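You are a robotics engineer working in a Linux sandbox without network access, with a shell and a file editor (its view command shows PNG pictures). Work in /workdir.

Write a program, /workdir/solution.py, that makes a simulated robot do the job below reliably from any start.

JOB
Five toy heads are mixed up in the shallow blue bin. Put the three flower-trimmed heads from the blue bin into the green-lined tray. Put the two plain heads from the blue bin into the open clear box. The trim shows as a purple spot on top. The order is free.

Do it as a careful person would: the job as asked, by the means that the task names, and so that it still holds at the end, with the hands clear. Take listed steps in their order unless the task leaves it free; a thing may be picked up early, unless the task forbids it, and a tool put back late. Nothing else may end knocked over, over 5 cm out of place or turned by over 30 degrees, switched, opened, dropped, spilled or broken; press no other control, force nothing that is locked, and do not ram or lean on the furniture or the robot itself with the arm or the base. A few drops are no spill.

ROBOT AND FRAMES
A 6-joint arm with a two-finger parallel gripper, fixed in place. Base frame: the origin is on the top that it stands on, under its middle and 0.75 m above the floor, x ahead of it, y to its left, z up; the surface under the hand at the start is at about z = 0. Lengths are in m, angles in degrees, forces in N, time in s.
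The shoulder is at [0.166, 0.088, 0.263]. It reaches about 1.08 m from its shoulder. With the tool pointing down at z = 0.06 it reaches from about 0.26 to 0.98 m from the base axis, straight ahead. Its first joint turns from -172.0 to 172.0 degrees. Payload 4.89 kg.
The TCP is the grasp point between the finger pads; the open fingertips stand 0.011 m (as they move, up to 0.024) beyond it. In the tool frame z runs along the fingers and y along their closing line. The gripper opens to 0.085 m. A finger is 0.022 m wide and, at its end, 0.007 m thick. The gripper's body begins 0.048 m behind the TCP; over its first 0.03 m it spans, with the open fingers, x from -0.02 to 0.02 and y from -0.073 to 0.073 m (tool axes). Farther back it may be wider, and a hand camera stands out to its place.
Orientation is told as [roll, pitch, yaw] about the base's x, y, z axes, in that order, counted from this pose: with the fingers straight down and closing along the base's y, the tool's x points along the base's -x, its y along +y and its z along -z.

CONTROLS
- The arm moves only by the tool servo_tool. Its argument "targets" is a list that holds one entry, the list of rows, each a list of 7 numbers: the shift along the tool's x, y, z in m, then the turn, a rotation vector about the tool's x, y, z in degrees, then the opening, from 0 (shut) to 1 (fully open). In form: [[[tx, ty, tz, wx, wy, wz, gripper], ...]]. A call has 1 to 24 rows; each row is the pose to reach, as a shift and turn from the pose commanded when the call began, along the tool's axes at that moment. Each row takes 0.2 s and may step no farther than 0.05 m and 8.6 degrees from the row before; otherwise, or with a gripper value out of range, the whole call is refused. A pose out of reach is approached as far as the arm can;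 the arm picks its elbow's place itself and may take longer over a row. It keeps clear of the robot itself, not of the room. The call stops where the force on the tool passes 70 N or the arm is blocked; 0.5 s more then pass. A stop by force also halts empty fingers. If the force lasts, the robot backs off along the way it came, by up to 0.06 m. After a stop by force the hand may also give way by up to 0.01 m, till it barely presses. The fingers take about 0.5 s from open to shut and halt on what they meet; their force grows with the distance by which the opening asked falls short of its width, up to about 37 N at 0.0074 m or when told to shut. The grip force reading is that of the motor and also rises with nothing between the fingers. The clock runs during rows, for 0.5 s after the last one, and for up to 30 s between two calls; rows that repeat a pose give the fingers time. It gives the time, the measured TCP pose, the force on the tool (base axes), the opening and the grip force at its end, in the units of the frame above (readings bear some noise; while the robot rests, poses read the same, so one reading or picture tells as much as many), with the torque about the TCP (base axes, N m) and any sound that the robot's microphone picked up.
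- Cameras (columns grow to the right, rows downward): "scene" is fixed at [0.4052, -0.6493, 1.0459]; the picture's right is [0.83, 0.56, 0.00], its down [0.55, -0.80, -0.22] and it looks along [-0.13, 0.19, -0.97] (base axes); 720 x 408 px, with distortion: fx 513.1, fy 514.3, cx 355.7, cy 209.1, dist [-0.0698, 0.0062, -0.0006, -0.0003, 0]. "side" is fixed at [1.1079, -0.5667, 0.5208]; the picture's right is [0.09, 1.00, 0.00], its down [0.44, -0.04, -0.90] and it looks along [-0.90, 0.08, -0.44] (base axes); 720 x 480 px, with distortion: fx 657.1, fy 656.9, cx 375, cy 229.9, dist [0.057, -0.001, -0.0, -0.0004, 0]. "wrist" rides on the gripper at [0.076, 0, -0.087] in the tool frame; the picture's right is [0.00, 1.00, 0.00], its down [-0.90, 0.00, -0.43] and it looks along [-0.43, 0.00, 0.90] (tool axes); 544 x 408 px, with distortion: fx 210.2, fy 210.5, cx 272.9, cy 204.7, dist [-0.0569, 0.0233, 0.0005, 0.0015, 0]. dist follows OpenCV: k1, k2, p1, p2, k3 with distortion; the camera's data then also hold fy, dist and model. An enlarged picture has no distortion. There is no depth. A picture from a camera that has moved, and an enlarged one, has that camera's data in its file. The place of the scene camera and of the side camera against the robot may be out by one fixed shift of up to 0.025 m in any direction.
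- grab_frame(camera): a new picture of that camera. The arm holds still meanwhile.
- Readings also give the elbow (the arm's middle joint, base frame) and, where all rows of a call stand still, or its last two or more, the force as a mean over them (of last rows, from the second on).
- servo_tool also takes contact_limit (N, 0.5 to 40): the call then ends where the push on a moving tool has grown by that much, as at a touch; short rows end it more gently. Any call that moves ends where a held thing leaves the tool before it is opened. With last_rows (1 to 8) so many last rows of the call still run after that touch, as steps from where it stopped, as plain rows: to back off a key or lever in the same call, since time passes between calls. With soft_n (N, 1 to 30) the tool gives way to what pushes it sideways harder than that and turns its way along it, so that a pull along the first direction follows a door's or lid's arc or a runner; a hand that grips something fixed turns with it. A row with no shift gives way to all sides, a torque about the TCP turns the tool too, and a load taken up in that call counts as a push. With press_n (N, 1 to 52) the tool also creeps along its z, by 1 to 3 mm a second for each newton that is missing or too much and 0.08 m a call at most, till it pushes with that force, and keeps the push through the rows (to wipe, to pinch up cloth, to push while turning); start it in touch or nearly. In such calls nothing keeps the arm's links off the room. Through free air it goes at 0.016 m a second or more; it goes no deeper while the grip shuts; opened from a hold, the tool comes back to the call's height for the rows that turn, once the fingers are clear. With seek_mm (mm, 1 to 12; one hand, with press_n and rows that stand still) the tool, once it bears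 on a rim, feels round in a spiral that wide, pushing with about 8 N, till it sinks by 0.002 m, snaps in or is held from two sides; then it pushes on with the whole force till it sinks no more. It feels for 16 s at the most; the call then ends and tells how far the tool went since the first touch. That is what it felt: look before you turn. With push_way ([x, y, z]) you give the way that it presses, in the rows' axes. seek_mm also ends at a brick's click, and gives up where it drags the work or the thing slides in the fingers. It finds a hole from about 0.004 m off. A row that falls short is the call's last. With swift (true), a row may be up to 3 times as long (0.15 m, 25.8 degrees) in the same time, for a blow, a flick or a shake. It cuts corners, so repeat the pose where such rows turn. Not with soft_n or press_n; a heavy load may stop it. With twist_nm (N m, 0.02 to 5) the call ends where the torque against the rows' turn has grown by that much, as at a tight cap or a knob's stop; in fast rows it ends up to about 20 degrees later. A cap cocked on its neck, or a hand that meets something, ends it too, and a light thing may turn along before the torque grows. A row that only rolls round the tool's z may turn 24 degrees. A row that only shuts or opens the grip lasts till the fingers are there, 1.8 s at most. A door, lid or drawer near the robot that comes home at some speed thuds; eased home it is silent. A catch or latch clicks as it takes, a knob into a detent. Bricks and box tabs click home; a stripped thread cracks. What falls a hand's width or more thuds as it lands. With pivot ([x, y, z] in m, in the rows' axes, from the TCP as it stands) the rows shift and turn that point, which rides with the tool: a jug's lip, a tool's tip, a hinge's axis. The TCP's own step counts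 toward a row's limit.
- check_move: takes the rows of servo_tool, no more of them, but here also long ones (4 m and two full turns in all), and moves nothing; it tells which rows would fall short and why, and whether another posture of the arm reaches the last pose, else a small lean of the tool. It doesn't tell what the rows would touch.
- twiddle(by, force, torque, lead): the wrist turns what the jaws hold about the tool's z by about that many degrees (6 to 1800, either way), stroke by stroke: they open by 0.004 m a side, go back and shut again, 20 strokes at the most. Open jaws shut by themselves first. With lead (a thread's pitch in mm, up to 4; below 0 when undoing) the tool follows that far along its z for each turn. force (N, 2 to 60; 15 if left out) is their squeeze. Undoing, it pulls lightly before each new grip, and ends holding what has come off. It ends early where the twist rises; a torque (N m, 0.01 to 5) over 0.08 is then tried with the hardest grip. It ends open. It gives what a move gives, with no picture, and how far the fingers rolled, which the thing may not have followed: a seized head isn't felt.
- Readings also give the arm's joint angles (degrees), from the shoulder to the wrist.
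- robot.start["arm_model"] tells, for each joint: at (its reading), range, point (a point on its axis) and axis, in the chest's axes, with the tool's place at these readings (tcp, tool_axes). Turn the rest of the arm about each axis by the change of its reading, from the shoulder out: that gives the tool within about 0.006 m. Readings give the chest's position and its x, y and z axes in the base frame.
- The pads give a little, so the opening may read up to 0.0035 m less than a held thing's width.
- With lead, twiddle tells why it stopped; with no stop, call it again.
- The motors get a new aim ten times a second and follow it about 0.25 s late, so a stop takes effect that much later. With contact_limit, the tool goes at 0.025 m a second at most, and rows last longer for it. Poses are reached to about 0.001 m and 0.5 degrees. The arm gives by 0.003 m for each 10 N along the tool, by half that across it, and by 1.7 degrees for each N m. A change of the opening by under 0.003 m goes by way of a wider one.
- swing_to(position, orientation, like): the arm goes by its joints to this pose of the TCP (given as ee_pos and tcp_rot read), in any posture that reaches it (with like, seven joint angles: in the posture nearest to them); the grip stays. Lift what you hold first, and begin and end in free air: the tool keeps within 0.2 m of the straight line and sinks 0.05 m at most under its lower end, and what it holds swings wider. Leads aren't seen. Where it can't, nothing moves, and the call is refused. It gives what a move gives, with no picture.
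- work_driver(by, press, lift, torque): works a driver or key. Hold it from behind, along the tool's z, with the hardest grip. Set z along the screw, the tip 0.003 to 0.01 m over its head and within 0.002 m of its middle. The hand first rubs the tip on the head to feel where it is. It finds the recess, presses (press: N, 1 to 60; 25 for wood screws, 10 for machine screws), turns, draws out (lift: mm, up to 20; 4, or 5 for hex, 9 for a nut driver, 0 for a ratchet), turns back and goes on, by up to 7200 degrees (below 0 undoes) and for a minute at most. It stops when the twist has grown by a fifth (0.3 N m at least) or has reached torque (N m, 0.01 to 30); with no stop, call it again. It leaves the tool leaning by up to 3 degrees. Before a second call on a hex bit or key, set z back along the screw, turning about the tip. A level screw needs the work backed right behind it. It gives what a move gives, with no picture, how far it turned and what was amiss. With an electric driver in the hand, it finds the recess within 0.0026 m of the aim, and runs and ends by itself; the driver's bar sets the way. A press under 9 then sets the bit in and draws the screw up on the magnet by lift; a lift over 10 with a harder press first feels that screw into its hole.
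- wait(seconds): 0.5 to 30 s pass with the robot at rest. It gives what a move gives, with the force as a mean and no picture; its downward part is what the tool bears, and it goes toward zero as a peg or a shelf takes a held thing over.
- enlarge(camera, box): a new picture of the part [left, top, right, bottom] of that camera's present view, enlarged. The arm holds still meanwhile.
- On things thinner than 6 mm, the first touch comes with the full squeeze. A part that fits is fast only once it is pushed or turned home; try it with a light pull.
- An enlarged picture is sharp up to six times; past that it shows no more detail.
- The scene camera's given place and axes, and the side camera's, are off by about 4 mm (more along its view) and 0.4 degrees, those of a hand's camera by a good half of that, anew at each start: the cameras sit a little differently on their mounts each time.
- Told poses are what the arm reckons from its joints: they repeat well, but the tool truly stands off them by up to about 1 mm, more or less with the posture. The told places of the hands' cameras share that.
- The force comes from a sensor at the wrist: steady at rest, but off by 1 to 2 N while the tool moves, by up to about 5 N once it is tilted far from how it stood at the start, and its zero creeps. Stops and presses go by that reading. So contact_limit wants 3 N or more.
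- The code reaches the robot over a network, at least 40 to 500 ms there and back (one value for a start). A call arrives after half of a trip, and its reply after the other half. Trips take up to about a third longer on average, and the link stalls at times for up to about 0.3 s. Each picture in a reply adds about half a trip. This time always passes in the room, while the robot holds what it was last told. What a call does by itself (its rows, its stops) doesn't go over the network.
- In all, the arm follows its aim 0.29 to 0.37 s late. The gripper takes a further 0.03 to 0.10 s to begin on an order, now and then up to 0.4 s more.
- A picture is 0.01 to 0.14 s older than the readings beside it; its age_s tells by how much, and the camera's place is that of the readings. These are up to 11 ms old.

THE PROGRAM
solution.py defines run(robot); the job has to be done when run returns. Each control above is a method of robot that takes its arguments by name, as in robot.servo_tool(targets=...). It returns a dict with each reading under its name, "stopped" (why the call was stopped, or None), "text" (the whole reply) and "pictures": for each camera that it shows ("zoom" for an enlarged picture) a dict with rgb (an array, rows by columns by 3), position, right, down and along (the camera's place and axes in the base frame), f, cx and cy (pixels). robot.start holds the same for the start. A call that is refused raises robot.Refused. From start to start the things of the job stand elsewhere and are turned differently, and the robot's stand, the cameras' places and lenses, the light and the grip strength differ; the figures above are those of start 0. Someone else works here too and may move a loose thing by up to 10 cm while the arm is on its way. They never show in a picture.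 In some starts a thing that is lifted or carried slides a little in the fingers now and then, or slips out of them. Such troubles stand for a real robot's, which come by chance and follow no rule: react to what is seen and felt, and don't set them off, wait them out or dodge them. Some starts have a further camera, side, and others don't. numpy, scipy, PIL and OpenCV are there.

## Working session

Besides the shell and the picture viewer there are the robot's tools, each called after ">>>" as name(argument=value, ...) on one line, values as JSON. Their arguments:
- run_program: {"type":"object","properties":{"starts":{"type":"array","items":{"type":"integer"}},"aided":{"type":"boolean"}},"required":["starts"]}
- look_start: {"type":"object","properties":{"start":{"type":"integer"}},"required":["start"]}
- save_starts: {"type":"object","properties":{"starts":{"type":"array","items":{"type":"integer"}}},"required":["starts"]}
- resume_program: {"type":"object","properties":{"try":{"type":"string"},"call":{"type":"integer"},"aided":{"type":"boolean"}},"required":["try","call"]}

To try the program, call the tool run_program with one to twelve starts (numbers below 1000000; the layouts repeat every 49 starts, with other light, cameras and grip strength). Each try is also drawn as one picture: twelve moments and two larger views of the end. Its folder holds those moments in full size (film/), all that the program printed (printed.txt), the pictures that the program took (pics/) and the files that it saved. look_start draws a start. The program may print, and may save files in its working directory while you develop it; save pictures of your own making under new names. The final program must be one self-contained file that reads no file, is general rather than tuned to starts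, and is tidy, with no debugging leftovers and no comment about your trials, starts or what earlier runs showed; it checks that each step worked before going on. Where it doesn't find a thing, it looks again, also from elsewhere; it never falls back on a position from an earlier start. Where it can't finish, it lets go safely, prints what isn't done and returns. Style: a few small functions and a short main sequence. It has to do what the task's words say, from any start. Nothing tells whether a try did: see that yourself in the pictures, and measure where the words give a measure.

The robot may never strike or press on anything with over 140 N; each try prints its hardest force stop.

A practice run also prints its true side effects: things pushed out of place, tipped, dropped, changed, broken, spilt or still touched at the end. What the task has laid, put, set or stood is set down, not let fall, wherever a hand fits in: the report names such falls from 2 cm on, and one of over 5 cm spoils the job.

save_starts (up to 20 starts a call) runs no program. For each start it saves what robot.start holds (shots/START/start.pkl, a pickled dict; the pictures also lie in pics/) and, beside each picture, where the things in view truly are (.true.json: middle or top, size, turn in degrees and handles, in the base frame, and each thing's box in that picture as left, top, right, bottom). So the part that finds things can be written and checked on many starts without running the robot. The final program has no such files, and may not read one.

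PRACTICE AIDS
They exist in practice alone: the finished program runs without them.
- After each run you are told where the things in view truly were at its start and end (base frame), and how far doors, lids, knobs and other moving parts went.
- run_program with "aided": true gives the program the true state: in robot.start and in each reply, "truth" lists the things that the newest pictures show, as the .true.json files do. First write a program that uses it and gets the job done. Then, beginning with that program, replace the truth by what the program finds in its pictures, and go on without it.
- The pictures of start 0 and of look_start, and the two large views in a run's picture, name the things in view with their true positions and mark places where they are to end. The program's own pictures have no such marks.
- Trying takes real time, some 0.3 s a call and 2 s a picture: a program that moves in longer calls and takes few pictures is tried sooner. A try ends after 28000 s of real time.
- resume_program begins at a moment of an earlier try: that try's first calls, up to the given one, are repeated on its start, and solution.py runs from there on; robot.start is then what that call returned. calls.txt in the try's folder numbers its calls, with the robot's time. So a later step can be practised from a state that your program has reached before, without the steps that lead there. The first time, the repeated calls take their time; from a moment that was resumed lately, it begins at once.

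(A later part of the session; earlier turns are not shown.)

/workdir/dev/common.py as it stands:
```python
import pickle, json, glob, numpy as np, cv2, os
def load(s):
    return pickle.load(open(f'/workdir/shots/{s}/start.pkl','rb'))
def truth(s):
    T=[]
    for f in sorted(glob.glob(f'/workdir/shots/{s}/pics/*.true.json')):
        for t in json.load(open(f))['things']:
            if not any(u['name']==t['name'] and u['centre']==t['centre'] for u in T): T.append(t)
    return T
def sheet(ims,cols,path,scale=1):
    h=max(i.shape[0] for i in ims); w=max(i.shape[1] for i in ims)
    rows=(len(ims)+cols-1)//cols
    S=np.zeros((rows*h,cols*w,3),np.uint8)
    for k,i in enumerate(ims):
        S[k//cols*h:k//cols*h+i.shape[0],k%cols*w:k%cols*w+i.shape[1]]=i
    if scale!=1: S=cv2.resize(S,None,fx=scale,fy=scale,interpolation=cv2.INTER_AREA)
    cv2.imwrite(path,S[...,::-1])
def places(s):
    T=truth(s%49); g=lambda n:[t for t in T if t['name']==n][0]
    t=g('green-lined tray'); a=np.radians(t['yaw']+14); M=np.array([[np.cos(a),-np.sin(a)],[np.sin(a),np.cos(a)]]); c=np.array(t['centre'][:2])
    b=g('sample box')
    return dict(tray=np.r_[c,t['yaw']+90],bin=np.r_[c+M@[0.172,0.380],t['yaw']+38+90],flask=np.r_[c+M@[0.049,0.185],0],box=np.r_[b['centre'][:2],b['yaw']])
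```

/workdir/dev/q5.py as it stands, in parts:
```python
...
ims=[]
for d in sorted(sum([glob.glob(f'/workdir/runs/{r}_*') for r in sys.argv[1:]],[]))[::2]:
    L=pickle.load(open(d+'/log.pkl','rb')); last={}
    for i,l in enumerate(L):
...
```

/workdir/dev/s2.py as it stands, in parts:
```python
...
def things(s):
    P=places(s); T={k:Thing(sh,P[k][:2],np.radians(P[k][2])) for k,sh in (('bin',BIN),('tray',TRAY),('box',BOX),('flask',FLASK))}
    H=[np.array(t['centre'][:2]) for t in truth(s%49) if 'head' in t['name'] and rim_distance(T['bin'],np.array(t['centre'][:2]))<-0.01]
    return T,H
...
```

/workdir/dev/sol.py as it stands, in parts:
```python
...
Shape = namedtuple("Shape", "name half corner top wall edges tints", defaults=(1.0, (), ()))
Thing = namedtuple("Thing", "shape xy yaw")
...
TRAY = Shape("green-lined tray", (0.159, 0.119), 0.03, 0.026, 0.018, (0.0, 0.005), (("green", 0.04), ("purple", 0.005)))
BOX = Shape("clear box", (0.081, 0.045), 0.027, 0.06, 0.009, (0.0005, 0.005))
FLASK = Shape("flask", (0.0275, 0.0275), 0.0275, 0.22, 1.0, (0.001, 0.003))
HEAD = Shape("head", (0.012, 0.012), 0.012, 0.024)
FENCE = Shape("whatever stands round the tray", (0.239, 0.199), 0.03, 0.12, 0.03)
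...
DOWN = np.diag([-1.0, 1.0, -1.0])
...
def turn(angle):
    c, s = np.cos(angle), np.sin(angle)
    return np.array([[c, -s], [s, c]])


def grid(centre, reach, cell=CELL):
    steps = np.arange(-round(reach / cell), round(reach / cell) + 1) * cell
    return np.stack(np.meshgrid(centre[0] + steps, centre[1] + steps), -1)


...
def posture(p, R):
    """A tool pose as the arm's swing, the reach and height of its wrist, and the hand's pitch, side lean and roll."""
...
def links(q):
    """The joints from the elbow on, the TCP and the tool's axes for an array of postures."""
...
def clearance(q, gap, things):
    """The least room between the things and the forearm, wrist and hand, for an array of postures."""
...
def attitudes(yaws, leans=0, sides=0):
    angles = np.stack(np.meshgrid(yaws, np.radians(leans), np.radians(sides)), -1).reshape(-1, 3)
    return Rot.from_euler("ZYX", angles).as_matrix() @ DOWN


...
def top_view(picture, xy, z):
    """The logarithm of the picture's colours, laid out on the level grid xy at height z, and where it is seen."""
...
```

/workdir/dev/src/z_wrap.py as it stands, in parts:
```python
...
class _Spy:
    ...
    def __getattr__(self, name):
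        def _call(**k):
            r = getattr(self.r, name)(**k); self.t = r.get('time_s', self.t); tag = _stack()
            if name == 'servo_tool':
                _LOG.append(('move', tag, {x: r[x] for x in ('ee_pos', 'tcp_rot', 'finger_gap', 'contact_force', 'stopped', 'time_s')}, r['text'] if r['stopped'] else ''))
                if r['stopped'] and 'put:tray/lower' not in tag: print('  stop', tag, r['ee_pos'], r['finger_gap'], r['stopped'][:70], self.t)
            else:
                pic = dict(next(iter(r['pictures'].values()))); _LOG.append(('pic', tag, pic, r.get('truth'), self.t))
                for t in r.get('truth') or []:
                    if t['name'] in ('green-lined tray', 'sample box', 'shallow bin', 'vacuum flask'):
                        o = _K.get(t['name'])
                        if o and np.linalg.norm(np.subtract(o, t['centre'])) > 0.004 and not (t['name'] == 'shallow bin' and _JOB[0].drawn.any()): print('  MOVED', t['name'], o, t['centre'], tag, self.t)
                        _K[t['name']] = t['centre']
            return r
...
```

>>> run_program(starts=[1117,2118,3119,4120,5121,6122,7123,8124,9125,10126])

```text
start 1117: the program ran to its end; ended at 447 s after 163 calls; force stops 0; side effects: none; picture: runs/012_start1117/film.png
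truly, at the start (base frame, m): flower-trimmed head middle [0.932, -0.293, 0.016], turned -46.0 degrees; green-lined tray middle [0.586, -0.413, 0.013], turned -59.0 degrees; flower-trimmed head middle [1.033, -0.203, 0.015], turned -46.0 degrees; flower-trimmed head middle [1.003, -0.278, 0.016], turned -45.0 degrees; plain toy head middle [0.974, -0.352, 0.013], turned -45.0 degrees; sample box middle [0.856, 0.054, 0.03], turned -167.0 degrees; plain toy head middle [0.962, -0.218, 0.014], turned -45.0 degrees; flask lid middle [0.751, -0.316, 0.197], turned -45.0 degrees; bear cub figure middle [0.5, -0.164, 0.036], turned 175.0 degrees; bear cub figure middle [0.498, -0.2, 0.048], turned 3.0 degrees; bear cub figure middle [0.449, -0.095, 0.04], turned 80.0 degrees; bear cub figure middle [0.51, -0.152, 0.027], turned -70.0 degrees; bear cub figure middle [0.487, -0.146, 0.031], turned -59.0 degrees; bear cub figure middle [0.45, -0.147, 0.041], turned -30.0 degrees; bear cub figure middle [0.429, -0.075, 0.042], turned 73.0 degrees; bear cub figure middle [0.457, -0.109, 0.033], turned -72.0 degrees
truly, at the end (base frame, m): flower-trimmed head middle [0.449, -0.413, 0.015], turned 117.0 degrees; green-lined tray middle [0.586, -0.413, 0.013], turned -59.0 degrees; flower-trimmed head middle [0.637, -0.476, 0.015], turned -17.0 degrees; flower-trimmed head middle [0.548, -0.529, 0.015], turned 144.0 degrees; plain toy head middle [0.873, 0.072, 0.013], turned -41.0 degrees; sample box middle [0.856, 0.054, 0.03], turned -167.0 degrees; plain toy head middle [0.839, 0.034, 0.013], turned -149.0 degrees; flask lid middle [0.751, -0.316, 0.197], turned -45.0 degrees; vacuum flask middle [0.751, -0.316, 0.1], turned -45.0 degrees; shallow bin middle [0.975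, -0.265, 0.039], turned -22.0 degrees; liner sheet middle [0.985, -0.269, 0.013], its own corners [[0.845, -0.354, 0.005], [1.011, -0.42, 0.054], [1.108, -0.178, 0.054], [0.942, -0.112, 0.005]], 94% lying open; tyre bag middle [0.739, -0.164, 0.025]; plastic flower middle [0.792, -0.338, 0.002], turned -29.0 degrees; plain toy head middle [0.904, -0.43, 0.031], turned 135.0 degrees; plain toy head middle [0.875, -0.415, 0.019], turned -12.0 degrees; plain toy head middle [0.88, -0.432, 0.028], turned 78.0 degrees
truly, parts that move: bench scale tare button slides from 0 (shut) to 2 (open) mm: -0 at the start, -0 to -0 on the way, -0 at the end
owed [0, 0]
t 447 cpu 27 pics 35 drawn 2

start 2118: the program ran to its end; ended at 400 s after 147 calls; force stops 0; side effects: none; picture: runs/012_start2118/film.png
truly, at the start (base frame, m): flower-trimmed head middle [0.516, -0.398, 0.016], turned -1.0 degrees; green-lined tray middle [0.356, -0.728, 0.013], turned -14.0 degrees; flower-trimmed head middle [0.524, -0.264, 0.015], turned -1.0 degrees; flower-trimmed head middle [0.556, -0.337, 0.016], turned 0.0 degrees; plain toy head middle [0.587, -0.411, 0.013], turned 0.0 degrees; sample box middle [0.256, -0.231, 0.03], turned -63.0 degrees; plain toy head middle [0.485, -0.324, 0.014], turned 0.0 degrees; shallow bin middle [0.528, -0.348, 0.039], turned 24.0 degrees; flask lid middle [0.405, -0.543, 0.197], turned 0.0 degrees; liner sheet middle [0.538, -0.343, 0.013], its own corners [[0.5, -0.503, 0.005], [0.664, -0.431, 0.054], [0.559, -0.192, 0.052], [0.396, -0.263, 0.005]], 93% lying open; vacuum flask middle [0.405, -0.543, 0.1], turned 0.0 degrees; plain toy head middle [0.593, -0.515, 0.031], turned 180.0 degrees; tyre bag middle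 [0.288, -0.443, 0.025]; plain toy head middle [0.562, -0.525, 0.019], turned 33.0 degrees; plain toy head middle [0.609, -0.529, 0.035], turned -105.0 degrees; plain toy head middle [0.578, -0.534, 0.028], turned 123.0 degrees
truly, at the end (base frame, m): flower-trimmed head middle [0.44, -0.738, 0.015], turned -39.0 degrees; green-lined tray middle [0.356, -0.728, 0.013], turned -14.0 degrees; flower-trimmed head middle [0.423, -0.815, 0.015], turned 99.0 degrees; flower-trimmed head middle [0.41, -0.856, 0.015], turned -34.0 degrees; plain toy head middle [0.255, -0.207, 0.013], turned -126.0 degrees; sample box middle [0.256, -0.231, 0.03], turned -62.0 degrees; plain toy head middle [0.256, -0.252, 0.013], turned -176.0 degrees; flask lid middle [0.405, -0.543, 0.197], turned 0.0 degrees; tyre bag middle [0.288, -0.443, 0.025]; shallow bin middle [0.528, -0.348, 0.039], turned 23.0 degrees; vacuum flask middle [0.405, -0.543, 0.1], turned 0.0 degrees; liner sheet middle [0.538, -0.343, 0.013], its own corners [[0.5, -0.503, 0.005], [0.663, -0.432, 0.054], [0.56, -0.193, 0.054], [0.396, -0.263, 0.005]], 93% lying open; bench scale middle [0.01, -0.315, 0.009], turned 180.0 degrees; bench scale tare button middle [-0.045, -0.229, 0.019], slid to -0.0 (shut 0.0, open 0.002); flower-trimmed head middle [0.313, -0.582, 0.016], turned -37.0 degrees; flower-trimmed head middle [0.295, -0.588, 0.015], turned -118.0 degrees
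truly, parts that move: dial turns from 0 (shut) to 355 (open) degrees: 0 at the start, 0 to 0 on the way, 0 at the end; bench scale tare button slides from 0 (shut) to 2 (open) mm: -0 at the start, -0 to -0 on the way, -0 at the end
owed [0, 0]
t 400 cpu 34 pics 38 drawn 0

start 3119: the program ran to its end; ended at 470 s after 163 calls; force stops 0; side effects: none; picture: runs/012_start3119/film.png
truly, at the start (base frame, m): flower-trimmed head middle [0.932, -0.293, 0.016], turned -46.0 degrees; green-lined tray middle [0.585, -0.413, 0.013], turned -59.0 degrees; flower-trimmed head middle [1.033, -0.203, 0.015], turned -46.0 degrees; flower-trimmed head middle [1.003, -0.278, 0.016], turned -45.0 degrees; plain toy head middle [0.974, -0.352, 0.013], turned -45.0 degrees; sample box middle [0.827, 0.029, 0.03], turned -155.0 degrees; plain toy head middle [0.962, -0.219, 0.014], turned -45.0 degrees; bear cub figure middle [0.427, -0.27, 0.039], turned 138.0 degrees; bear cub figure middle [0.418, -0.244, 0.048], turned 155.0 degrees; bear cub figure middle [0.366, -0.276, 0.047], turned 126.0 degrees; bear cub figure middle [0.411, -0.282, 0.033], turned 23.0 degrees; bear cub figure middle [0.454, -0.228, 0.042], turned 138.0 degrees; bear cub figure middle [0.373, -0.295, 0.042], turned 48.0 degrees; bear cub figure middle [0.384, -0.28, 0.035], turned -135.0 degrees; bear cub figure middle [0.407, -0.31, 0.024], turned -172.0 degrees; bear cub figure middle [0.347, -0.326, 0.043], turned -104.0 degrees
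truly, at the end (base frame, m): flower-trimmed head middle [0.438, -0.421, 0.016], turned 100.0 degrees; green-lined tray middle [0.585, -0.413, 0.013], turned -59.0 degrees; flower-trimmed head middle [0.635, -0.474, 0.015], turned -20.0 degrees; flower-trimmed head middle [0.547, -0.521, 0.013], turned -174.0 degrees; plain toy head middle [0.84, 0.044, 0.013], turned -26.0 degrees; sample box middle [0.827, 0.029, 0.03], turned -155.0 degrees; plain toy head middle [0.815, 0.008, 0.013], turned -145.0 degrees; flask lid middle [0.751, -0.317, 0.197], turned -45.0 degrees; vacuum flask middle [0.751, -0.317, 0.1], turned -45.0 degrees; shallow bin middle [0.975, -0.265, 0.039], turned -22.0 degrees; liner sheet middle [0.986, -0.269, 0.013], its own corners [[0.846, -0.354, 0.005], [1.012, -0.42, 0.053], [1.108, -0.178, 0.054], [0.942, -0.112, 0.005]], 93% lying open; tyre bag middle [0.739, -0.164, 0.025]; plastic flower middle [0.792, -0.338, 0.002], turned -29.0 degrees; plain toy head middle [0.903, -0.43, 0.031], turned 135.0 degrees; plain toy head middle [0.875, -0.415, 0.019], turned -12.0 degrees; plain toy head middle [0.88, -0.433, 0.028], turned 78.0 degrees
truly, parts that move: bench scale tare button slides from 0 (shut) to 2 (open) mm: -0 at the start, -0 to -0 on the way, -0 at the end
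owed [0, 0]
t 470 cpu 28 pics 35 drawn 2

start 4120: the program ran to its end; ended at 426 s after 150 calls; force stops 0; side effects: none; picture: runs/012_start4120/film.png
truly, at the start (base frame, m): flower-trimmed head middle [0.516, -0.398, 0.016], turned -1.0 degrees; green-lined tray middle [0.356, -0.728, 0.013], turned -14.0 degrees; flower-trimmed head middle [0.524, -0.264, 0.015], turned -1.0 degrees; flower-trimmed head middle [0.556, -0.337, 0.016], turned 0.0 degrees; plain toy head middle [0.587, -0.411, 0.013], turned 0.0 degrees; sample box middle [0.239, -0.291, 0.03], turned 138.0 degrees; plain toy head middle [0.485, -0.324, 0.014], turned 0.0 degrees; flask lid middle [0.405, -0.543, 0.197], turned 0.0 degrees; tyre bag middle [0.288, -0.443, 0.025]; vacuum flask middle [0.405, -0.543, 0.1], turned 0.0 degrees; flower-trimmed head middle [0.313, -0.582, 0.016], turned -37.0 degrees; flower-trimmed head middle [0.295, -0.588, 0.015], turned -118.0 degrees; flower-trimmed head middle [0.352, -0.591, 0.013], turned -16.0 degrees; flower-trimmed head middle [0.32, -0.609, 0.016], turned 19.0 degrees; flower-trimmed head middle [0.375, -0.595, 0.017], turned -155.0 degrees; bear cub figure middle [0.119, -0.597, 0.027], turned -25.0 degrees
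truly, at the end (base frame, m): flower-trimmed head middle [0.442, -0.733, 0.015], turned -41.0 degrees; green-lined tray middle [0.356, -0.728, 0.013], turned -14.0 degrees; flower-trimmed head middle [0.419, -0.814, 0.015], turned -82.0 degrees; flower-trimmed head middle [0.395, -0.843, 0.015], turned -89.0 degrees; plain toy head middle [0.214, -0.289, 0.013], turned -28.0 degrees; sample box middle [0.244, -0.295, 0.03], turned 138.0 degrees; plain toy head middle [0.266, -0.299, 0.013], turned 16.0 degrees; flask lid middle [0.405, -0.543, 0.197], turned 0.0 degrees; tyre bag middle [0.288, -0.443, 0.025]; vacuum flask middle [0.405, -0.543, 0.1], turned 0.0 degrees; shallow bin middle [0.528, -0.348, 0.039], turned 24.0 degrees; bench scale middle [0.01, -0.315, 0.009], turned 180.0 degrees; flower-trimmed head middle [0.313, -0.582, 0.016], turned -37.0 degrees; flower-trimmed head middle [0.295, -0.588, 0.015], turned -118.0 degrees; liner sheet middle [0.538, -0.342, 0.014], its own corners [[0.5, -0.502, 0.005], [0.664, -0.431, 0.053], [0.56, -0.192, 0.056], [0.396, -0.262, 0.005]], 93% lying open; flower-trimmed head middle [0.352, -0.591, 0.013], turned -16.0 degrees
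truly, parts that move: dial turns from 0 (shut) to 355 (open) degrees: 0 at the start, 0 to 0 on the way, 0 at the end
  stop step:box/put:box/lower/move/send [0.2195, -0.2828, 0.0315] 0.0246 stopped in row 5: the force on the tool changed by as much as was aske 413.7
owed [0, 0]
t 425 cpu 34 pics 38 drawn 0

start 5121: the program ran to its end; ended at 478 s after 173 calls; force stops 0; side effects: none; picture: runs/012_start5121/film.png
truly, at the start (base frame, m): flower-trimmed head middle [0.932, -0.293, 0.016], turned -46.0 degrees; green-lined tray middle [0.585, -0.413, 0.013], turned -59.0 degrees; flower-trimmed head middle [1.033, -0.203, 0.015], turned -46.0 degrees; flower-trimmed head middle [1.003, -0.278, 0.016], turned -45.0 degrees; plain toy head middle [0.974, -0.352, 0.013], turned -45.0 degrees; sample box middle [0.832, 0.041, 0.03], turned 70.0 degrees; plain toy head middle [0.962, -0.219, 0.014], turned -45.0 degrees; bear cub figure middle [0.409, -0.186, 0.053], turned -149.0 degrees; bear cub figure middle [0.418, -0.244, 0.048], turned 155.0 degrees; bear cub figure middle [0.454, -0.228, 0.042], turned 138.0 degrees; bear cub figure middle [0.498, -0.2, 0.048], turned 3.0 degrees; bear cub figure middle [0.442, -0.189, 0.04], turned -31.0 degrees; bear cub figure middle [0.416, -0.158, 0.047], turned 4.0 degrees; bear cub figure middle [0.395, -0.223, 0.044], turned 40.0 degrees; bear cub figure middle [0.408, -0.199, 0.039], turned -111.0 degrees; bear cub figure middle [0.415, -0.219, 0.037], turned 113.0 degrees
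truly, at the end (base frame, m): flower-trimmed head middle [0.643, -0.486, 0.016], turned -152.0 degrees; green-lined tray middle [0.585, -0.413, 0.013], turned -59.0 degrees; flower-trimmed head middle [0.432, -0.417, 0.016], turned 67.0 degrees; flower-trimmed head middle [0.548, -0.529, 0.015], turned 148.0 degrees; plain toy head middle [0.849, 0.058, 0.013], turned -170.0 degrees; sample box middle [0.832, 0.041, 0.03], turned 70.0 degrees; plain toy head middle [0.815, 0.027, 0.013], turned 78.0 degrees; flask lid middle [0.751, -0.317, 0.197], turned -45.0 degrees; vacuum flask middle [0.751, -0.317, 0.1], turned -45.0 degrees; shallow bin middle [0.975, -0.267, 0.039], turned -22.0 degrees; liner sheet middle [0.986, -0.27, 0.013], its own corners [[0.845, -0.354, 0.005], [1.011, -0.422, 0.053], [1.109, -0.18, 0.054], [0.944, -0.113, 0.006]], 94% lying open; tyre bag middle [0.739, -0.164, 0.025]; plastic flower middle [0.792, -0.338, 0.002], turned -29.0 degrees; plain toy head middle [0.903, -0.43, 0.031], turned 135.0 degrees; plain toy head middle [0.875, -0.415, 0.019], turned -12.0 degrees; plain toy head middle [0.88, -0.433, 0.028], turned 78.0 degrees
truly, parts that move: bench scale tare button slides from 0 (shut) to 2 (open) mm: -0 at the start, -0 to -0 on the way, -0 at the end
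Setback: something was in the way
  stop step:box/put:box/lower/move/send [0.8486, 0.0558, 0.0314] 0.0208 stopped in row 5: the force on the tool changed by as much as was aske 437.5
owed [0, 0]
t 478 cpu 29 pics 36 drawn 2

start 6122: the program ran to its end; ended at 415 s after 150 calls; force stops 0; side effects: none; picture: runs/012_start6122/film.png
truly, at the start (base frame, m): flower-trimmed head middle [0.516, -0.398, 0.016], turned -1.0 degrees; green-lined tray middle [0.356, -0.728, 0.013], turned -14.0 degrees; flower-trimmed head middle [0.524, -0.264, 0.015], turned -1.0 degrees; flower-trimmed head middle [0.556, -0.337, 0.016], turned 0.0 degrees; plain toy head middle [0.587, -0.411, 0.013], turned 0.0 degrees; sample box middle [0.181, -0.432, 0.03], turned -99.0 degrees; plain toy head middle [0.485, -0.324, 0.014], turned 0.0 degrees; shallow bin middle [0.528, -0.348, 0.039], turned 24.0 degrees; liner sheet middle [0.538, -0.343, 0.013], its own corners [[0.5, -0.503, 0.005], [0.664, -0.431, 0.054], [0.559, -0.192, 0.052], [0.396, -0.263, 0.005]], 93% lying open; flask lid middle [0.405, -0.543, 0.197], turned 0.0 degrees; dial middle [0.85, -0.205, 0.048], turned to 0.0 degrees (shut 0.0, open 355.0); vacuum flask middle [0.405, -0.543, 0.1], turned 0.0 degrees; tyre bag middle [0.288, -0.443, 0.025]; plain toy head middle [0.593, -0.515, 0.031], turned 180.0 degrees; clockwork timer middle [0.85, -0.205, 0.017], turned 160.0 degrees; plain toy head middle [0.562, -0.525, 0.019], turned 33.0 degrees
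truly, at the end (base frame, m): flower-trimmed head middle [0.255, -0.83, 0.015], turned -126.0 degrees; green-lined tray middle [0.356, -0.728, 0.013], turned -14.0 degrees; flower-trimmed head middle [0.409, -0.791, 0.015], turned 72.0 degrees; flower-trimmed head middle [0.41, -0.845, 0.015], turned -40.0 degrees; plain toy head middle [0.176, -0.408, 0.013], turned 102.0 degrees; sample box middle [0.181, -0.43, 0.03], turned -99.0 degrees; plain toy head middle [0.189, -0.451, 0.013], turned 148.0 degrees; flask lid middle [0.405, -0.543, 0.197], turned 0.0 degrees; tyre bag middle [0.288, -0.443, 0.025]; bear cub figure middle [0.119, -0.612, 0.036], turned -140.0 degrees; bear cub figure middle [0.144, -0.64, 0.048], turned 48.0 degrees; bear cub figure middle [0.119, -0.597, 0.027], turned -25.0 degrees; vacuum flask middle [0.405, -0.543, 0.1], turned 0.0 degrees; bear cub figure middle [0.139, -0.596, 0.015], turned -90.0 degrees; bear cub figure middle [0.097, -0.609, 0.031], turned -14.0 degrees; bear cub figure middle [0.154, -0.629, 0.026], turned 43.0 degrees
truly, parts that move: dial turns from 0 (shut) to 355 (open) degrees: 0 at the start, 0 to 0 on the way, 0 at the end
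  stop step:box/put:box/lower/move/send [0.1884, -0.4522, 0.0295] 0.0211 stopped in row 5: the force on the tool changed by as much as was aske 343.7
owed [0, 0]
t 415 cpu 33 pics 38 drawn 0

start 7123: the program ran to its end; ended at 434 s after 161 calls; force stops 0; side effects: none; picture: runs/012_start7123/film.png
truly, at the start (base frame, m): flower-trimmed head middle [0.932, -0.293, 0.016], turned -46.0 degrees; green-lined tray middle [0.586, -0.413, 0.013], turned -59.0 degrees; flower-trimmed head middle [1.033, -0.203, 0.015], turned -46.0 degrees; flower-trimmed head middle [1.003, -0.278, 0.016], turned -45.0 degrees; plain toy head middle [0.974, -0.352, 0.013], turned -45.0 degrees; sample box middle [0.836, 0.055, 0.03], turned 165.0 degrees; plain toy head middle [0.962, -0.218, 0.014], turned -45.0 degrees; bear cub figure middle [0.429, -0.075, 0.042], turned 73.0 degrees; bear cub figure middle [0.418, -0.092, 0.043], turned 123.0 degrees; bear cub figure middle [0.449, -0.095, 0.04], turned 80.0 degrees; bear cub figure middle [0.396, -0.061, 0.035], turned 5.0 degrees; bear cub figure middle [0.421, -0.113, 0.042], turned -31.0 degrees; bear cub figure middle [0.422, -0.067, 0.024], turned -73.0 degrees; bear cub figure middle [0.457, -0.109, 0.033], turned -72.0 degrees; bear cub figure middle [0.435, -0.086, 0.024], turned -177.0 degrees; bear cub figure middle [0.405, -0.054, 0.023], turned 104.0 degrees
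truly, at the end (base frame, m): flower-trimmed head middle [0.632, -0.477, 0.015], turned -152.0 degrees; green-lined tray middle [0.586, -0.413, 0.013], turned -59.0 degrees; flower-trimmed head middle [0.44, -0.422, 0.015], turned 69.0 degrees; flower-trimmed head middle [0.555, -0.536, 0.015], turned 125.0 degrees; plain toy head middle [0.814, 0.052, 0.013], turned 115.0 degrees; sample box middle [0.836, 0.055, 0.03], turned 165.0 degrees; plain toy head middle [0.857, 0.063, 0.013], turned 8.0 degrees; flask lid middle [0.751, -0.316, 0.197], turned -45.0 degrees; vacuum flask middle [0.751, -0.316, 0.1], turned -45.0 degrees; shallow bin middle [0.973, -0.264, 0.039], turned -21.0 degrees; liner sheet middle [0.983, -0.267, 0.013], its own corners [[0.844, -0.353, 0.004], [1.009, -0.419, 0.054], [1.105, -0.176, 0.054], [0.939, -0.11, 0.005]], 93% lying open; tyre bag middle [0.739, -0.164, 0.025]; plastic flower middle [0.792, -0.338, 0.002], turned -29.0 degrees; plain toy head middle [0.875, -0.415, 0.019], turned -12.0 degrees; plain toy head middle [0.904, -0.43, 0.031], turned 135.0 degrees; plain toy head middle [0.88, -0.432, 0.028], turned 78.0 degrees
truly, parts that move: bench scale tare button slides from 0 (shut) to 2 (open) mm: -0 at the start, -0 to -0 on the way, -0 at the end
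owed [0, 0]
t 434 cpu 28 pics 35 drawn 2

start 8124: the program ran to its end; ended at 480 s after 171 calls; force stops 0; side effects: none; picture: runs/012_start8124/film.png
truly, at the start (base frame, m): flower-trimmed head middle [0.932, -0.293, 0.016], turned -46.0 degrees; green-lined tray middle [0.586, -0.413, 0.013], turned -59.0 degrees; flower-trimmed head middle [1.033, -0.203, 0.015], turned -46.0 degrees; flower-trimmed head middle [1.003, -0.278, 0.016], turned -45.0 degrees; plain toy head middle [0.974, -0.352, 0.013], turned -45.0 degrees; sample box middle [0.856, 0.054, 0.03], turned -167.0 degrees; plain toy head middle [0.962, -0.218, 0.014], turned -45.0 degrees; bear cub figure middle [0.277, -0.334, 0.042], turned -47.0 degrees; bear cub figure middle [0.317, -0.325, 0.039], turned -136.0 degrees; bear cub figure middle [0.302, -0.306, 0.041], turned -50.0 degrees; bear cub figure middle [0.347, -0.326, 0.043], turned -104.0 degrees; bear cub figure middle [0.315, -0.35, 0.038], turned 133.0 degrees; bear cub figure middle [0.302, -0.256, 0.047], turned 53.0 degrees; bear cub figure middle [0.297, -0.273, 0.04], turned 53.0 degrees; bear cub figure middle [0.278, -0.358, 0.036], turned -39.0 degrees; bear cub figure middle [0.366, -0.276, 0.047], turned 126.0 degrees
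truly, at the end (base frame, m): flower-trimmed head middle [0.449, -0.416, 0.017], turned -80.0 degrees; green-lined tray middle [0.586, -0.413, 0.013], turned -59.0 degrees; flower-trimmed head middle [0.634, -0.474, 0.015], turned -28.0 degrees; flower-trimmed head middle [0.547, -0.527, 0.015], turned 159.0 degrees; plain toy head middle [0.873, 0.068, 0.013], turned -38.0 degrees; sample box middle [0.856, 0.054, 0.03], turned -167.0 degrees; plain toy head middle [0.838, 0.038, 0.013], turned -154.0 degrees; flask lid middle [0.751, -0.316, 0.197], turned -45.0 degrees; vacuum flask middle [0.751, -0.316, 0.1], turned -45.0 degrees; shallow bin middle [0.973, -0.265, 0.039], turned -22.0 degrees; liner sheet middle [0.984, -0.268, 0.014], its own corners [[0.844, -0.354, 0.005], [1.01, -0.42, 0.054], [1.106, -0.177, 0.055], [0.94, -0.111, 0.005]], 93% lying open; tyre bag middle [0.739, -0.164, 0.025]; plastic flower middle [0.792, -0.338, 0.002], turned -29.0 degrees; plain toy head middle [0.875, -0.415, 0.019], turned -12.0 degrees; plain toy head middle [0.904, -0.43, 0.031], turned 135.0 degrees; plain toy head middle [0.88, -0.432, 0.028], turned 78.0 degrees
truly, parts that move: bench scale tare button slides from 0 (shut) to 2 (open) mm: -0 at the start, -0 to -0 on the way, -0 at the end
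Setback: something was in the way
  stop step:box/put:box/lower/move/send [0.8382, 0.0415, 0.0312] 0.0244 stopped in row 5: the force on the tool changed by as much as was aske 387.0
owed [0, 0]
t 480 cpu 28 pics 36 drawn 2

start 9125: the program ran to its end; ended at 425 s after 154 calls; force stops 0; side effects: none; picture: runs/012_start9125/film.png
truly, at the start (base frame, m): flower-trimmed head middle [0.516, -0.398, 0.016], turned -1.0 degrees; green-lined tray middle [0.356, -0.728, 0.013], turned -14.0 degrees; flower-trimmed head middle [0.524, -0.264, 0.015], turned -1.0 degrees; flower-trimmed head middle [0.556, -0.337, 0.016], turned 0.0 degrees; plain toy head middle [0.587, -0.411, 0.013], turned 0.0 degrees; sample box middle [0.256, -0.231, 0.03], turned -63.0 degrees; plain toy head middle [0.485, -0.324, 0.014], turned 0.0 degrees; flask lid middle [0.405, -0.543, 0.197], turned 0.0 degrees; shallow bin middle [0.528, -0.348, 0.039], turned 24.0 degrees; liner sheet middle [0.538, -0.343, 0.013], its own corners [[0.5, -0.503, 0.005], [0.664, -0.431, 0.054], [0.559, -0.192, 0.052], [0.396, -0.263, 0.005]], 93% lying open; vacuum flask middle [0.405, -0.543, 0.1], turned 0.0 degrees; plain toy head middle [0.593, -0.515, 0.031], turned 180.0 degrees; plain toy head middle [0.609, -0.529, 0.035], turned -105.0 degrees; plain toy head middle [0.578, -0.534, 0.028], turned 123.0 degrees; plain toy head middle [0.562, -0.525, 0.019], turned 33.0 degrees; plain toy head middle [0.629, -0.526, 0.036], turned -114.0 degrees
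truly, at the end (base frame, m): flower-trimmed head middle [0.257, -0.829, 0.015], turned -130.0 degrees; green-lined tray middle [0.356, -0.728, 0.013], turned -14.0 degrees; flower-trimmed head middle [0.437, -0.735, 0.015], turned 13.0 degrees; flower-trimmed head middle [0.412, -0.842, 0.015], turned -38.0 degrees; plain toy head middle [0.254, -0.209, 0.013], turned -129.0 degrees; sample box middle [0.256, -0.231, 0.03], turned -62.0 degrees; plain toy head middle [0.255, -0.254, 0.013], turned -176.0 degrees; flask lid middle [0.405, -0.543, 0.197], turned 0.0 degrees; tyre bag middle [0.288, -0.443, 0.025]; shallow bin middle [0.528, -0.348, 0.039], turned 24.0 degrees; vacuum flask middle [0.405, -0.543, 0.1], turned 0.0 degrees; liner sheet middle [0.538, -0.343, 0.014], its own corners [[0.5, -0.503, 0.006], [0.664, -0.432, 0.054], [0.56, -0.192, 0.055], [0.396, -0.263, 0.005]], 93% lying open; bench scale middle [0.01, -0.315, 0.009], turned 180.0 degrees; flower-trimmed head middle [0.313, -0.582, 0.016], turned -37.0 degrees; bench scale tare button middle [-0.045, -0.229, 0.019], slid to -0.0 (shut 0.0, open 0.002); flower-trimmed head middle [0.295, -0.588, 0.015], turned -118.0 degrees
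truly, parts that move: dial turns from 0 (shut) to 355 (open) degrees: 0 at the start, 0 to 0 on the way, 0 at the end; bench scale tare button slides from 0 (shut) to 2 (open) mm: -0 at the start, -0 to -0 on the way, -0 at the end
Setback: something was in the way
  stop step:box/put:box/lower/move/send [0.2551, -0.2095, 0.029] 0.0211 stopped in row 5: the force on the tool changed by as much as was aske 413.5
owed [0, 0]
t 425 cpu 35 pics 39 drawn 0

start 10126: the program ran to its end; ended at 424 s after 166 calls; force stops 0; side effects: none; picture: runs/012_start10126/film.png
truly, at the start (base frame, m): flower-trimmed head middle [0.932, -0.293, 0.016], turned -46.0 degrees; green-lined tray middle [0.585, -0.413, 0.013], turned -59.0 degrees; flower-trimmed head middle [1.033, -0.203, 0.015], turned -46.0 degrees; flower-trimmed head middle [1.003, -0.278, 0.016], turned -45.0 degrees; plain toy head middle [0.974, -0.352, 0.013], turned -45.0 degrees; sample box middle [0.827, 0.029, 0.03], turned -155.0 degrees; plain toy head middle [0.962, -0.219, 0.014], turned -45.0 degrees; bear cub figure middle [0.277, -0.334, 0.042], turned -47.0 degrees; bear cub figure middle [0.278, -0.358, 0.036], turned -39.0 degrees; bear cub figure middle [0.25, -0.316, 0.036], turned 159.0 degrees; bear cub figure middle [0.253, -0.368, 0.034], turned -65.0 degrees; bear cub figure middle [0.254, -0.34, 0.035], turned -70.0 degrees; bear cub figure middle [0.302, -0.307, 0.041], turned -50.0 degrees; bear cub figure middle [0.315, -0.35, 0.038], turned 133.0 degrees; bear cub figure middle [0.317, -0.325, 0.039], turned -136.0 degrees; bear cub figure middle [0.277, -0.39, 0.031], turned -53.0 degrees
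truly, at the end (base frame, m): flower-trimmed head middle [0.635, -0.478, 0.015], turned -149.0 degrees; green-lined tray middle [0.585, -0.413, 0.013], turned -59.0 degrees; flower-trimmed head middle [0.448, -0.417, 0.015], turned -110.0 degrees; flower-trimmed head middle [0.547, -0.533, 0.015], turned 152.0 degrees; plain toy head middle [0.847, 0.028, 0.013], turned -148.0 degrees; sample box middle [0.827, 0.029, 0.03], turned -155.0 degrees; plain toy head middle [0.803, 0.032, 0.013], turned 40.0 degrees; flask lid middle [0.751, -0.317, 0.197], turned -45.0 degrees; vacuum flask middle [0.751, -0.317, 0.1], turned -45.0 degrees; shallow bin middle [0.974, -0.265, 0.039], turned -22.0 degrees; liner sheet middle [0.986, -0.268, 0.014], its own corners [[0.845, -0.354, 0.004], [1.011, -0.42, 0.053], [1.108, -0.178, 0.058], [0.942, -0.111, 0.005]], 93% lying open; tyre bag middle [0.739, -0.164, 0.025]; plastic flower middle [0.792, -0.338, 0.002], turned -29.0 degrees; plain toy head middle [0.903, -0.43, 0.031], turned 135.0 degrees; plain toy head middle [0.875, -0.415, 0.019], turned -12.0 degrees; plain toy head middle [0.88, -0.433, 0.028], turned 78.0 degrees
truly, parts that move: bench scale tare button slides from 0 (shut) to 2 (open) mm: -0 at the start, -0 to -0 on the way, -0 at the end
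  stop step:box/put:box/lower/move/send [0.804, 0.0285, 0.0307] 0.0244 stopped in row 5: the force on the tool changed by as much as was aske 336.0
owed [0, 0]
t 424 cpu 29 pics 35 drawn 2
```

```bash
cd /workdir/dev; cat > q6.py <<'E'
import time,sys,pickle
from sol import *
from common import *
np.set_printoptions(linewidth=200,precision=3,suppress=True)
ims=[]; hs=[]
for d in sorted(sum([glob.glob(f'/workdir/runs/{r}_*') for r in sys.argv[1:]],[])):
    L=pickle.load(open(d+'/log.pkl','rb')); out=[]
    for i,l in enumerate(L):
        if l[0]=='pic': pic=l[2]
        if l[0]=='plan': q,room=l[1:]
        if l[0]=='move' and 'put' in l[1] and 'lower' in l[1]:
            _,p,R=links(q[None]); e=(np.array(l[2]['ee_pos'])-p[0])*1000
            out.append('%s%.0f(r%.0f l%.0f)'%('T' if 'put:tray' in l[1] else 'B',e[2],room*1000,np.degrees(np.arccos(-R[0,2,2]))))
            if e[2]>9:
                c=p[0]+R[0]@[0,0,0.0155]; xy=grid((0,0),0.05,0.0004)@turn(np.arctan2(R[0,1,1],R[0,0,1])).T+c[:2]; v,_=top_view(pic,xy,0.0135); im=(np.exp(v)-15).clip(0,255).astype(np.uint8).copy()
                cv2.circle(im,(125,125),30,(255,0,0),1)
                for s in(-1,1): cv2.rectangle(im,(125+s*28,98),(125+s*46,152),(255,0,0),1)
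                cv2.putText(im,'%s %.0f'%(d[-4:],e[2]),(3,18),0,0.6,(255,255,0),2); ims.append(im)
    print(d[-5:],' '.join(out))
if ims: sheet(ims,6,'d.png')
E
python3 q6.py 010 011 012
```

```text
rt100 T14(r13 l5) T14(r13 l0) T0(r8 l5) B1(r10 l0) B0(r7 l0)
rt101 T14(r11 l5) T1(r13 l0) T0(r8 l0) B0(r10 l0) B-0(r7 l0)
rt102 T1(r8 l0) T0(r12 l0) T-0(r7 lnan) B0(r8 l0) B0(r7 l0)
rt103 T2(r12 l5) T1(r11 l0) T12(r11 l0) B1(r10 l0) B0(r7 l0)
rt104 T1(r11 l0) T0(r8 lnan) T1(r8 lnan) B0(r8 lnan) B-0(r7 lnan)
rt105 T0(r8 lnan) T1(r9 l0) T0(r9 lnan) B-0(r8 l0) B1(r8 lnan)
rt106 T0(r9 l0) T0(r10 l0) T0(r8 lnan) B0(r8 l0) B1(r6 l10)
rt107 T0(r9 lnan) T1(r12 l0) T1(r7 lnan) B1(r8 l0) B0(r7 lnan)
rt108 T15(r12 l5) T1(r12 l0) T0(r7 l0) B1(r10 l0) B0(r6 l0)
rt109 T-0(r9 l0) T0(r9 l0) T-0(r9 l0) B0(r8 l0) B12(r6 l0)
rt110 T-0(r13 l5) T0(r11 lnan) T0(r8 l0) B1(r10 l0) B0(r7 lnan)
rt111 T1(r13 l5) T1(r10 l0) T1(r10 l5) B0(r10 lnan) B-0(r7 l0)
rt112 T14(r11 l5) T1(r12 l0) T-0(r8 l0) B2(r10 l0) B1(r7 l0)
rt113 T13(r13 l5) T1(r11 l5) T0(r10 l0) B0(r10 lnan) B-0(r8 lnan)
rt114 T2(r15 l5) T2(r10 l5) T1(r11 l0) B1(r10 l0) B0(r6 l0)
rt115 T0(r7 lnan) T1(r7 lnan) T0(r10 lnan) B-0(r8 l0) B1(r6 l10)
10126 T10(r13 l5) T1(r10 l0) T0(r10 lnan) B0(r10 l0) B0(r6 l0)
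t1117 T2(r12 l5) T2(r12 l0) T1(r7 l0) B0(r10 lnan) B1(r6 l0)
t2118 T-0(r11 l0) T0(r9 l0) T0(r9 l0) B0(r8 l0) B-0(r4 l0)
t3119 T0(r12 l5) T-0(r13 l0) T1(r7 l0) B0(r10 l0) B1(r6 l0)
t4120 T12(r10 lnan) T-0(r8 l0) T-0(r8 lnan) B-0(r8 l0) B3(r2 l17)
t5121 T2(r13 l5) T1(r8 l0) T23(r7 lnan) T1(r10 l10) B1(r10 l0) B0(r5 lnan)
t6122 T-0(r9 lnan) T-0(r9 l0) T0(r12 l0) B1(r8 lnan) B1(r5 l0)
t7123 T8(r13 l5) T1(r9 l0) T1(r10 l5) B0(r10 l0) B1(r4 l0)
t8124 T15(r11 l5) T1(r11 l5) T1(r11 l5) T0(r8 l0) B1(r10 lnan) B0(r5 l0)
t9125 T0(r8 l0) T0(r10 l0) T15(r8 lnan) T0(r9 l0) B0(r8 lnan) B0(r5 l0)/workdir/dev/q6.py:13: RuntimeWarning: invalid value encountered in arccos
  out.append('%s%.0f(r%.0f l%.0f)'%('T' if 'put:tray' in l[1] else 'B',e[2],room*1000,np.degrees(np.arccos(-R[0,2,2]))))
```

View /workdir/dev/d.png

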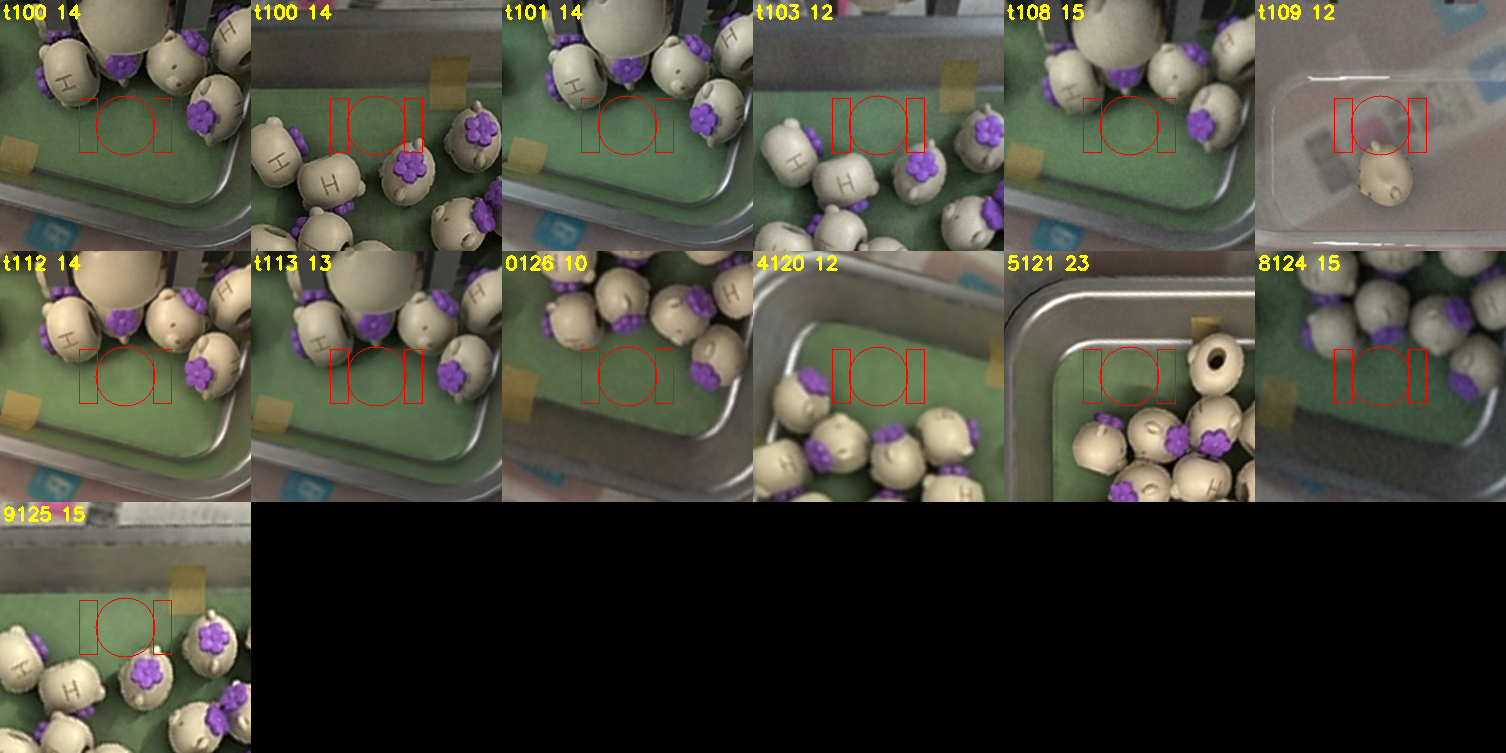

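```bash
cd /workdir/dev; cat > q7.py <<'E'
import time,sys,pickle
from sol import *
from common import *
from s2 import things
np.set_printoptions(linewidth=200,precision=3,suppress=True)
for s in range(49):
    c=[t for t in truth(s) if t['name']=='crate']
    if c:
        T,H=things(s); t=T['tray']; print(s,c[0],((np.array(c[0]['centre'][:2])-t.xy)@turn(t.yaw)),c[0]['yaw']-np.degrees(t.yaw)); break
c=c[0]; off=(np.array(c['centre'][:2])-t.xy)@turn(t.yaw); dy=np.radians(c['yaw'])-t.yaw
for s in (5121,4120):
    L=pickle.load(open(f'/workdir/runs/012_start{s}/log.pkl','rb')); T,H=things(s); t=Thing(TRAY,T['tray'].xy,T['tray'].yaw)
    crate=Thing(Shape('c',(c['size'][0]/2,c['size'][1]/2),0.01,0.12),t.xy+turn(t.yaw)@off,t.yaw+dy)
    for l in L:
        if l[0]=='move' and 'put:tray/lower' in l[1]:
            m=l[2]; R=Rot.from_euler('xyz',m['tcp_rot'],degrees=True).as_matrix()@DOWN; q=posture(np.array(m['ee_pos']),R)[None]
            print(s,m['ee_pos'],m['contact_force'],m['finger_gap'],'local',(np.array(m['ee_pos'][:2])-t.xy)@turn(t.yaw),'cam dir',R[:2,0]@turn(t.yaw),'crate',clearance(q,0.022,[crate]),'tray',clearance(q,0.022,[t]),'fence',clearance(q,0.022,[t._replace(shape=FENCE)]),'flask',clearance(q,0.022,[Thing(FLASK,T['flask'].xy,0)]))
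b=Thing(BOX,np.array([0.8,0.0]),0.3)
for al,ac in((0.02,0.01),(0.018,0.011),(0.016,0.012),(0.014,0.013),(0.018,0.013),(0.016,0.014)):
    R=attitudes([b.yaw+np.pi/2]); o=turn(b.yaw)@[al,ac]; q=posture(np.r_[b.xy+o,0.029][None],R)
    print(al,ac,clearance(q,0.03,[b]),clearance(q,0.03,[Thing(HEAD,b.xy-o,0)]))
E
python3 q7.py
```

```text
3 {'name': 'crate', 'centre': [0.347, -0.23, 0.06], 'size': [0.264, 0.412, 0.12], 'yaw': -44.0, 'tilt': 0, 'foot_top_z': [0.0, 0.12], 'box': [206, 48, 389, 185]} [-0.111  0.28 ] -75.0
5121 [0.5417, -0.5259, 0.0321] [-0.5, -0.2, 0.4] 0.0208 local [-0.096 -0.074] cam dir [-0.251 -0.964] crate [0.089] tray [0.015] fence [0.018] flask [0.203]
5121 [0.6397, -0.4801, 0.0331] [-0.7, 0.3, 0.9] 0.0252 local [ 0.011 -0.085] cam dir [-0.002  1.   ] crate [0.143] tray [0.009] fence [0.036] flask [0.108]
5121 [0.441, -0.4161, 0.0551] [1.0, -1.1, -0.2] 0.0208 local [-0.126  0.072] cam dir [ 1.    -0.002] crate [0.] tray [0.014] fence [0.042] flask [0.198]
5121 [0.4477, -0.4172, 0.032] [-0.4, 0.7, 0.9] 0.0204 local [-0.121  0.068] cam dir [-0.985 -0.003] crate [0.008] tray [0.01] fence [0.02] flask [0.212]
4120 [0.4079, -0.8432, 0.0412] [0.2, 0.4, 0.5] 0.0211 local [-0.099 -0.078] cam dir [0.264 0.965] crate [0.11] tray [0.014] fence [0.046] flask [0.11]
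4120 [0.4422, -0.732, 0.0289] [0.1, 0.2, 0.8] 0.0207 local [ 0.017 -0.085] cam dir [0.005 1.   ] crate [0.11] tray [0.008] fence [0.036] flask [0.013]
4120 [0.421, -0.8144, 0.0286] [0.3, 0.3, 0.3] 0.0242 local [-0.068 -0.084] cam dir [-0.005  1.   ] crate [0.103] tray [0.009] fence [0.036] flask [0.079]
0.02 0.01 [0.008] [0.005]
0.018 0.011 [0.007] [0.003]
0.016 0.012 [0.006] [0.003]
0.014 0.013 [0.005] [0.003]
0.018 0.013 [0.005] [0.006]
0.016 0.014 [0.004] [0.006]
```

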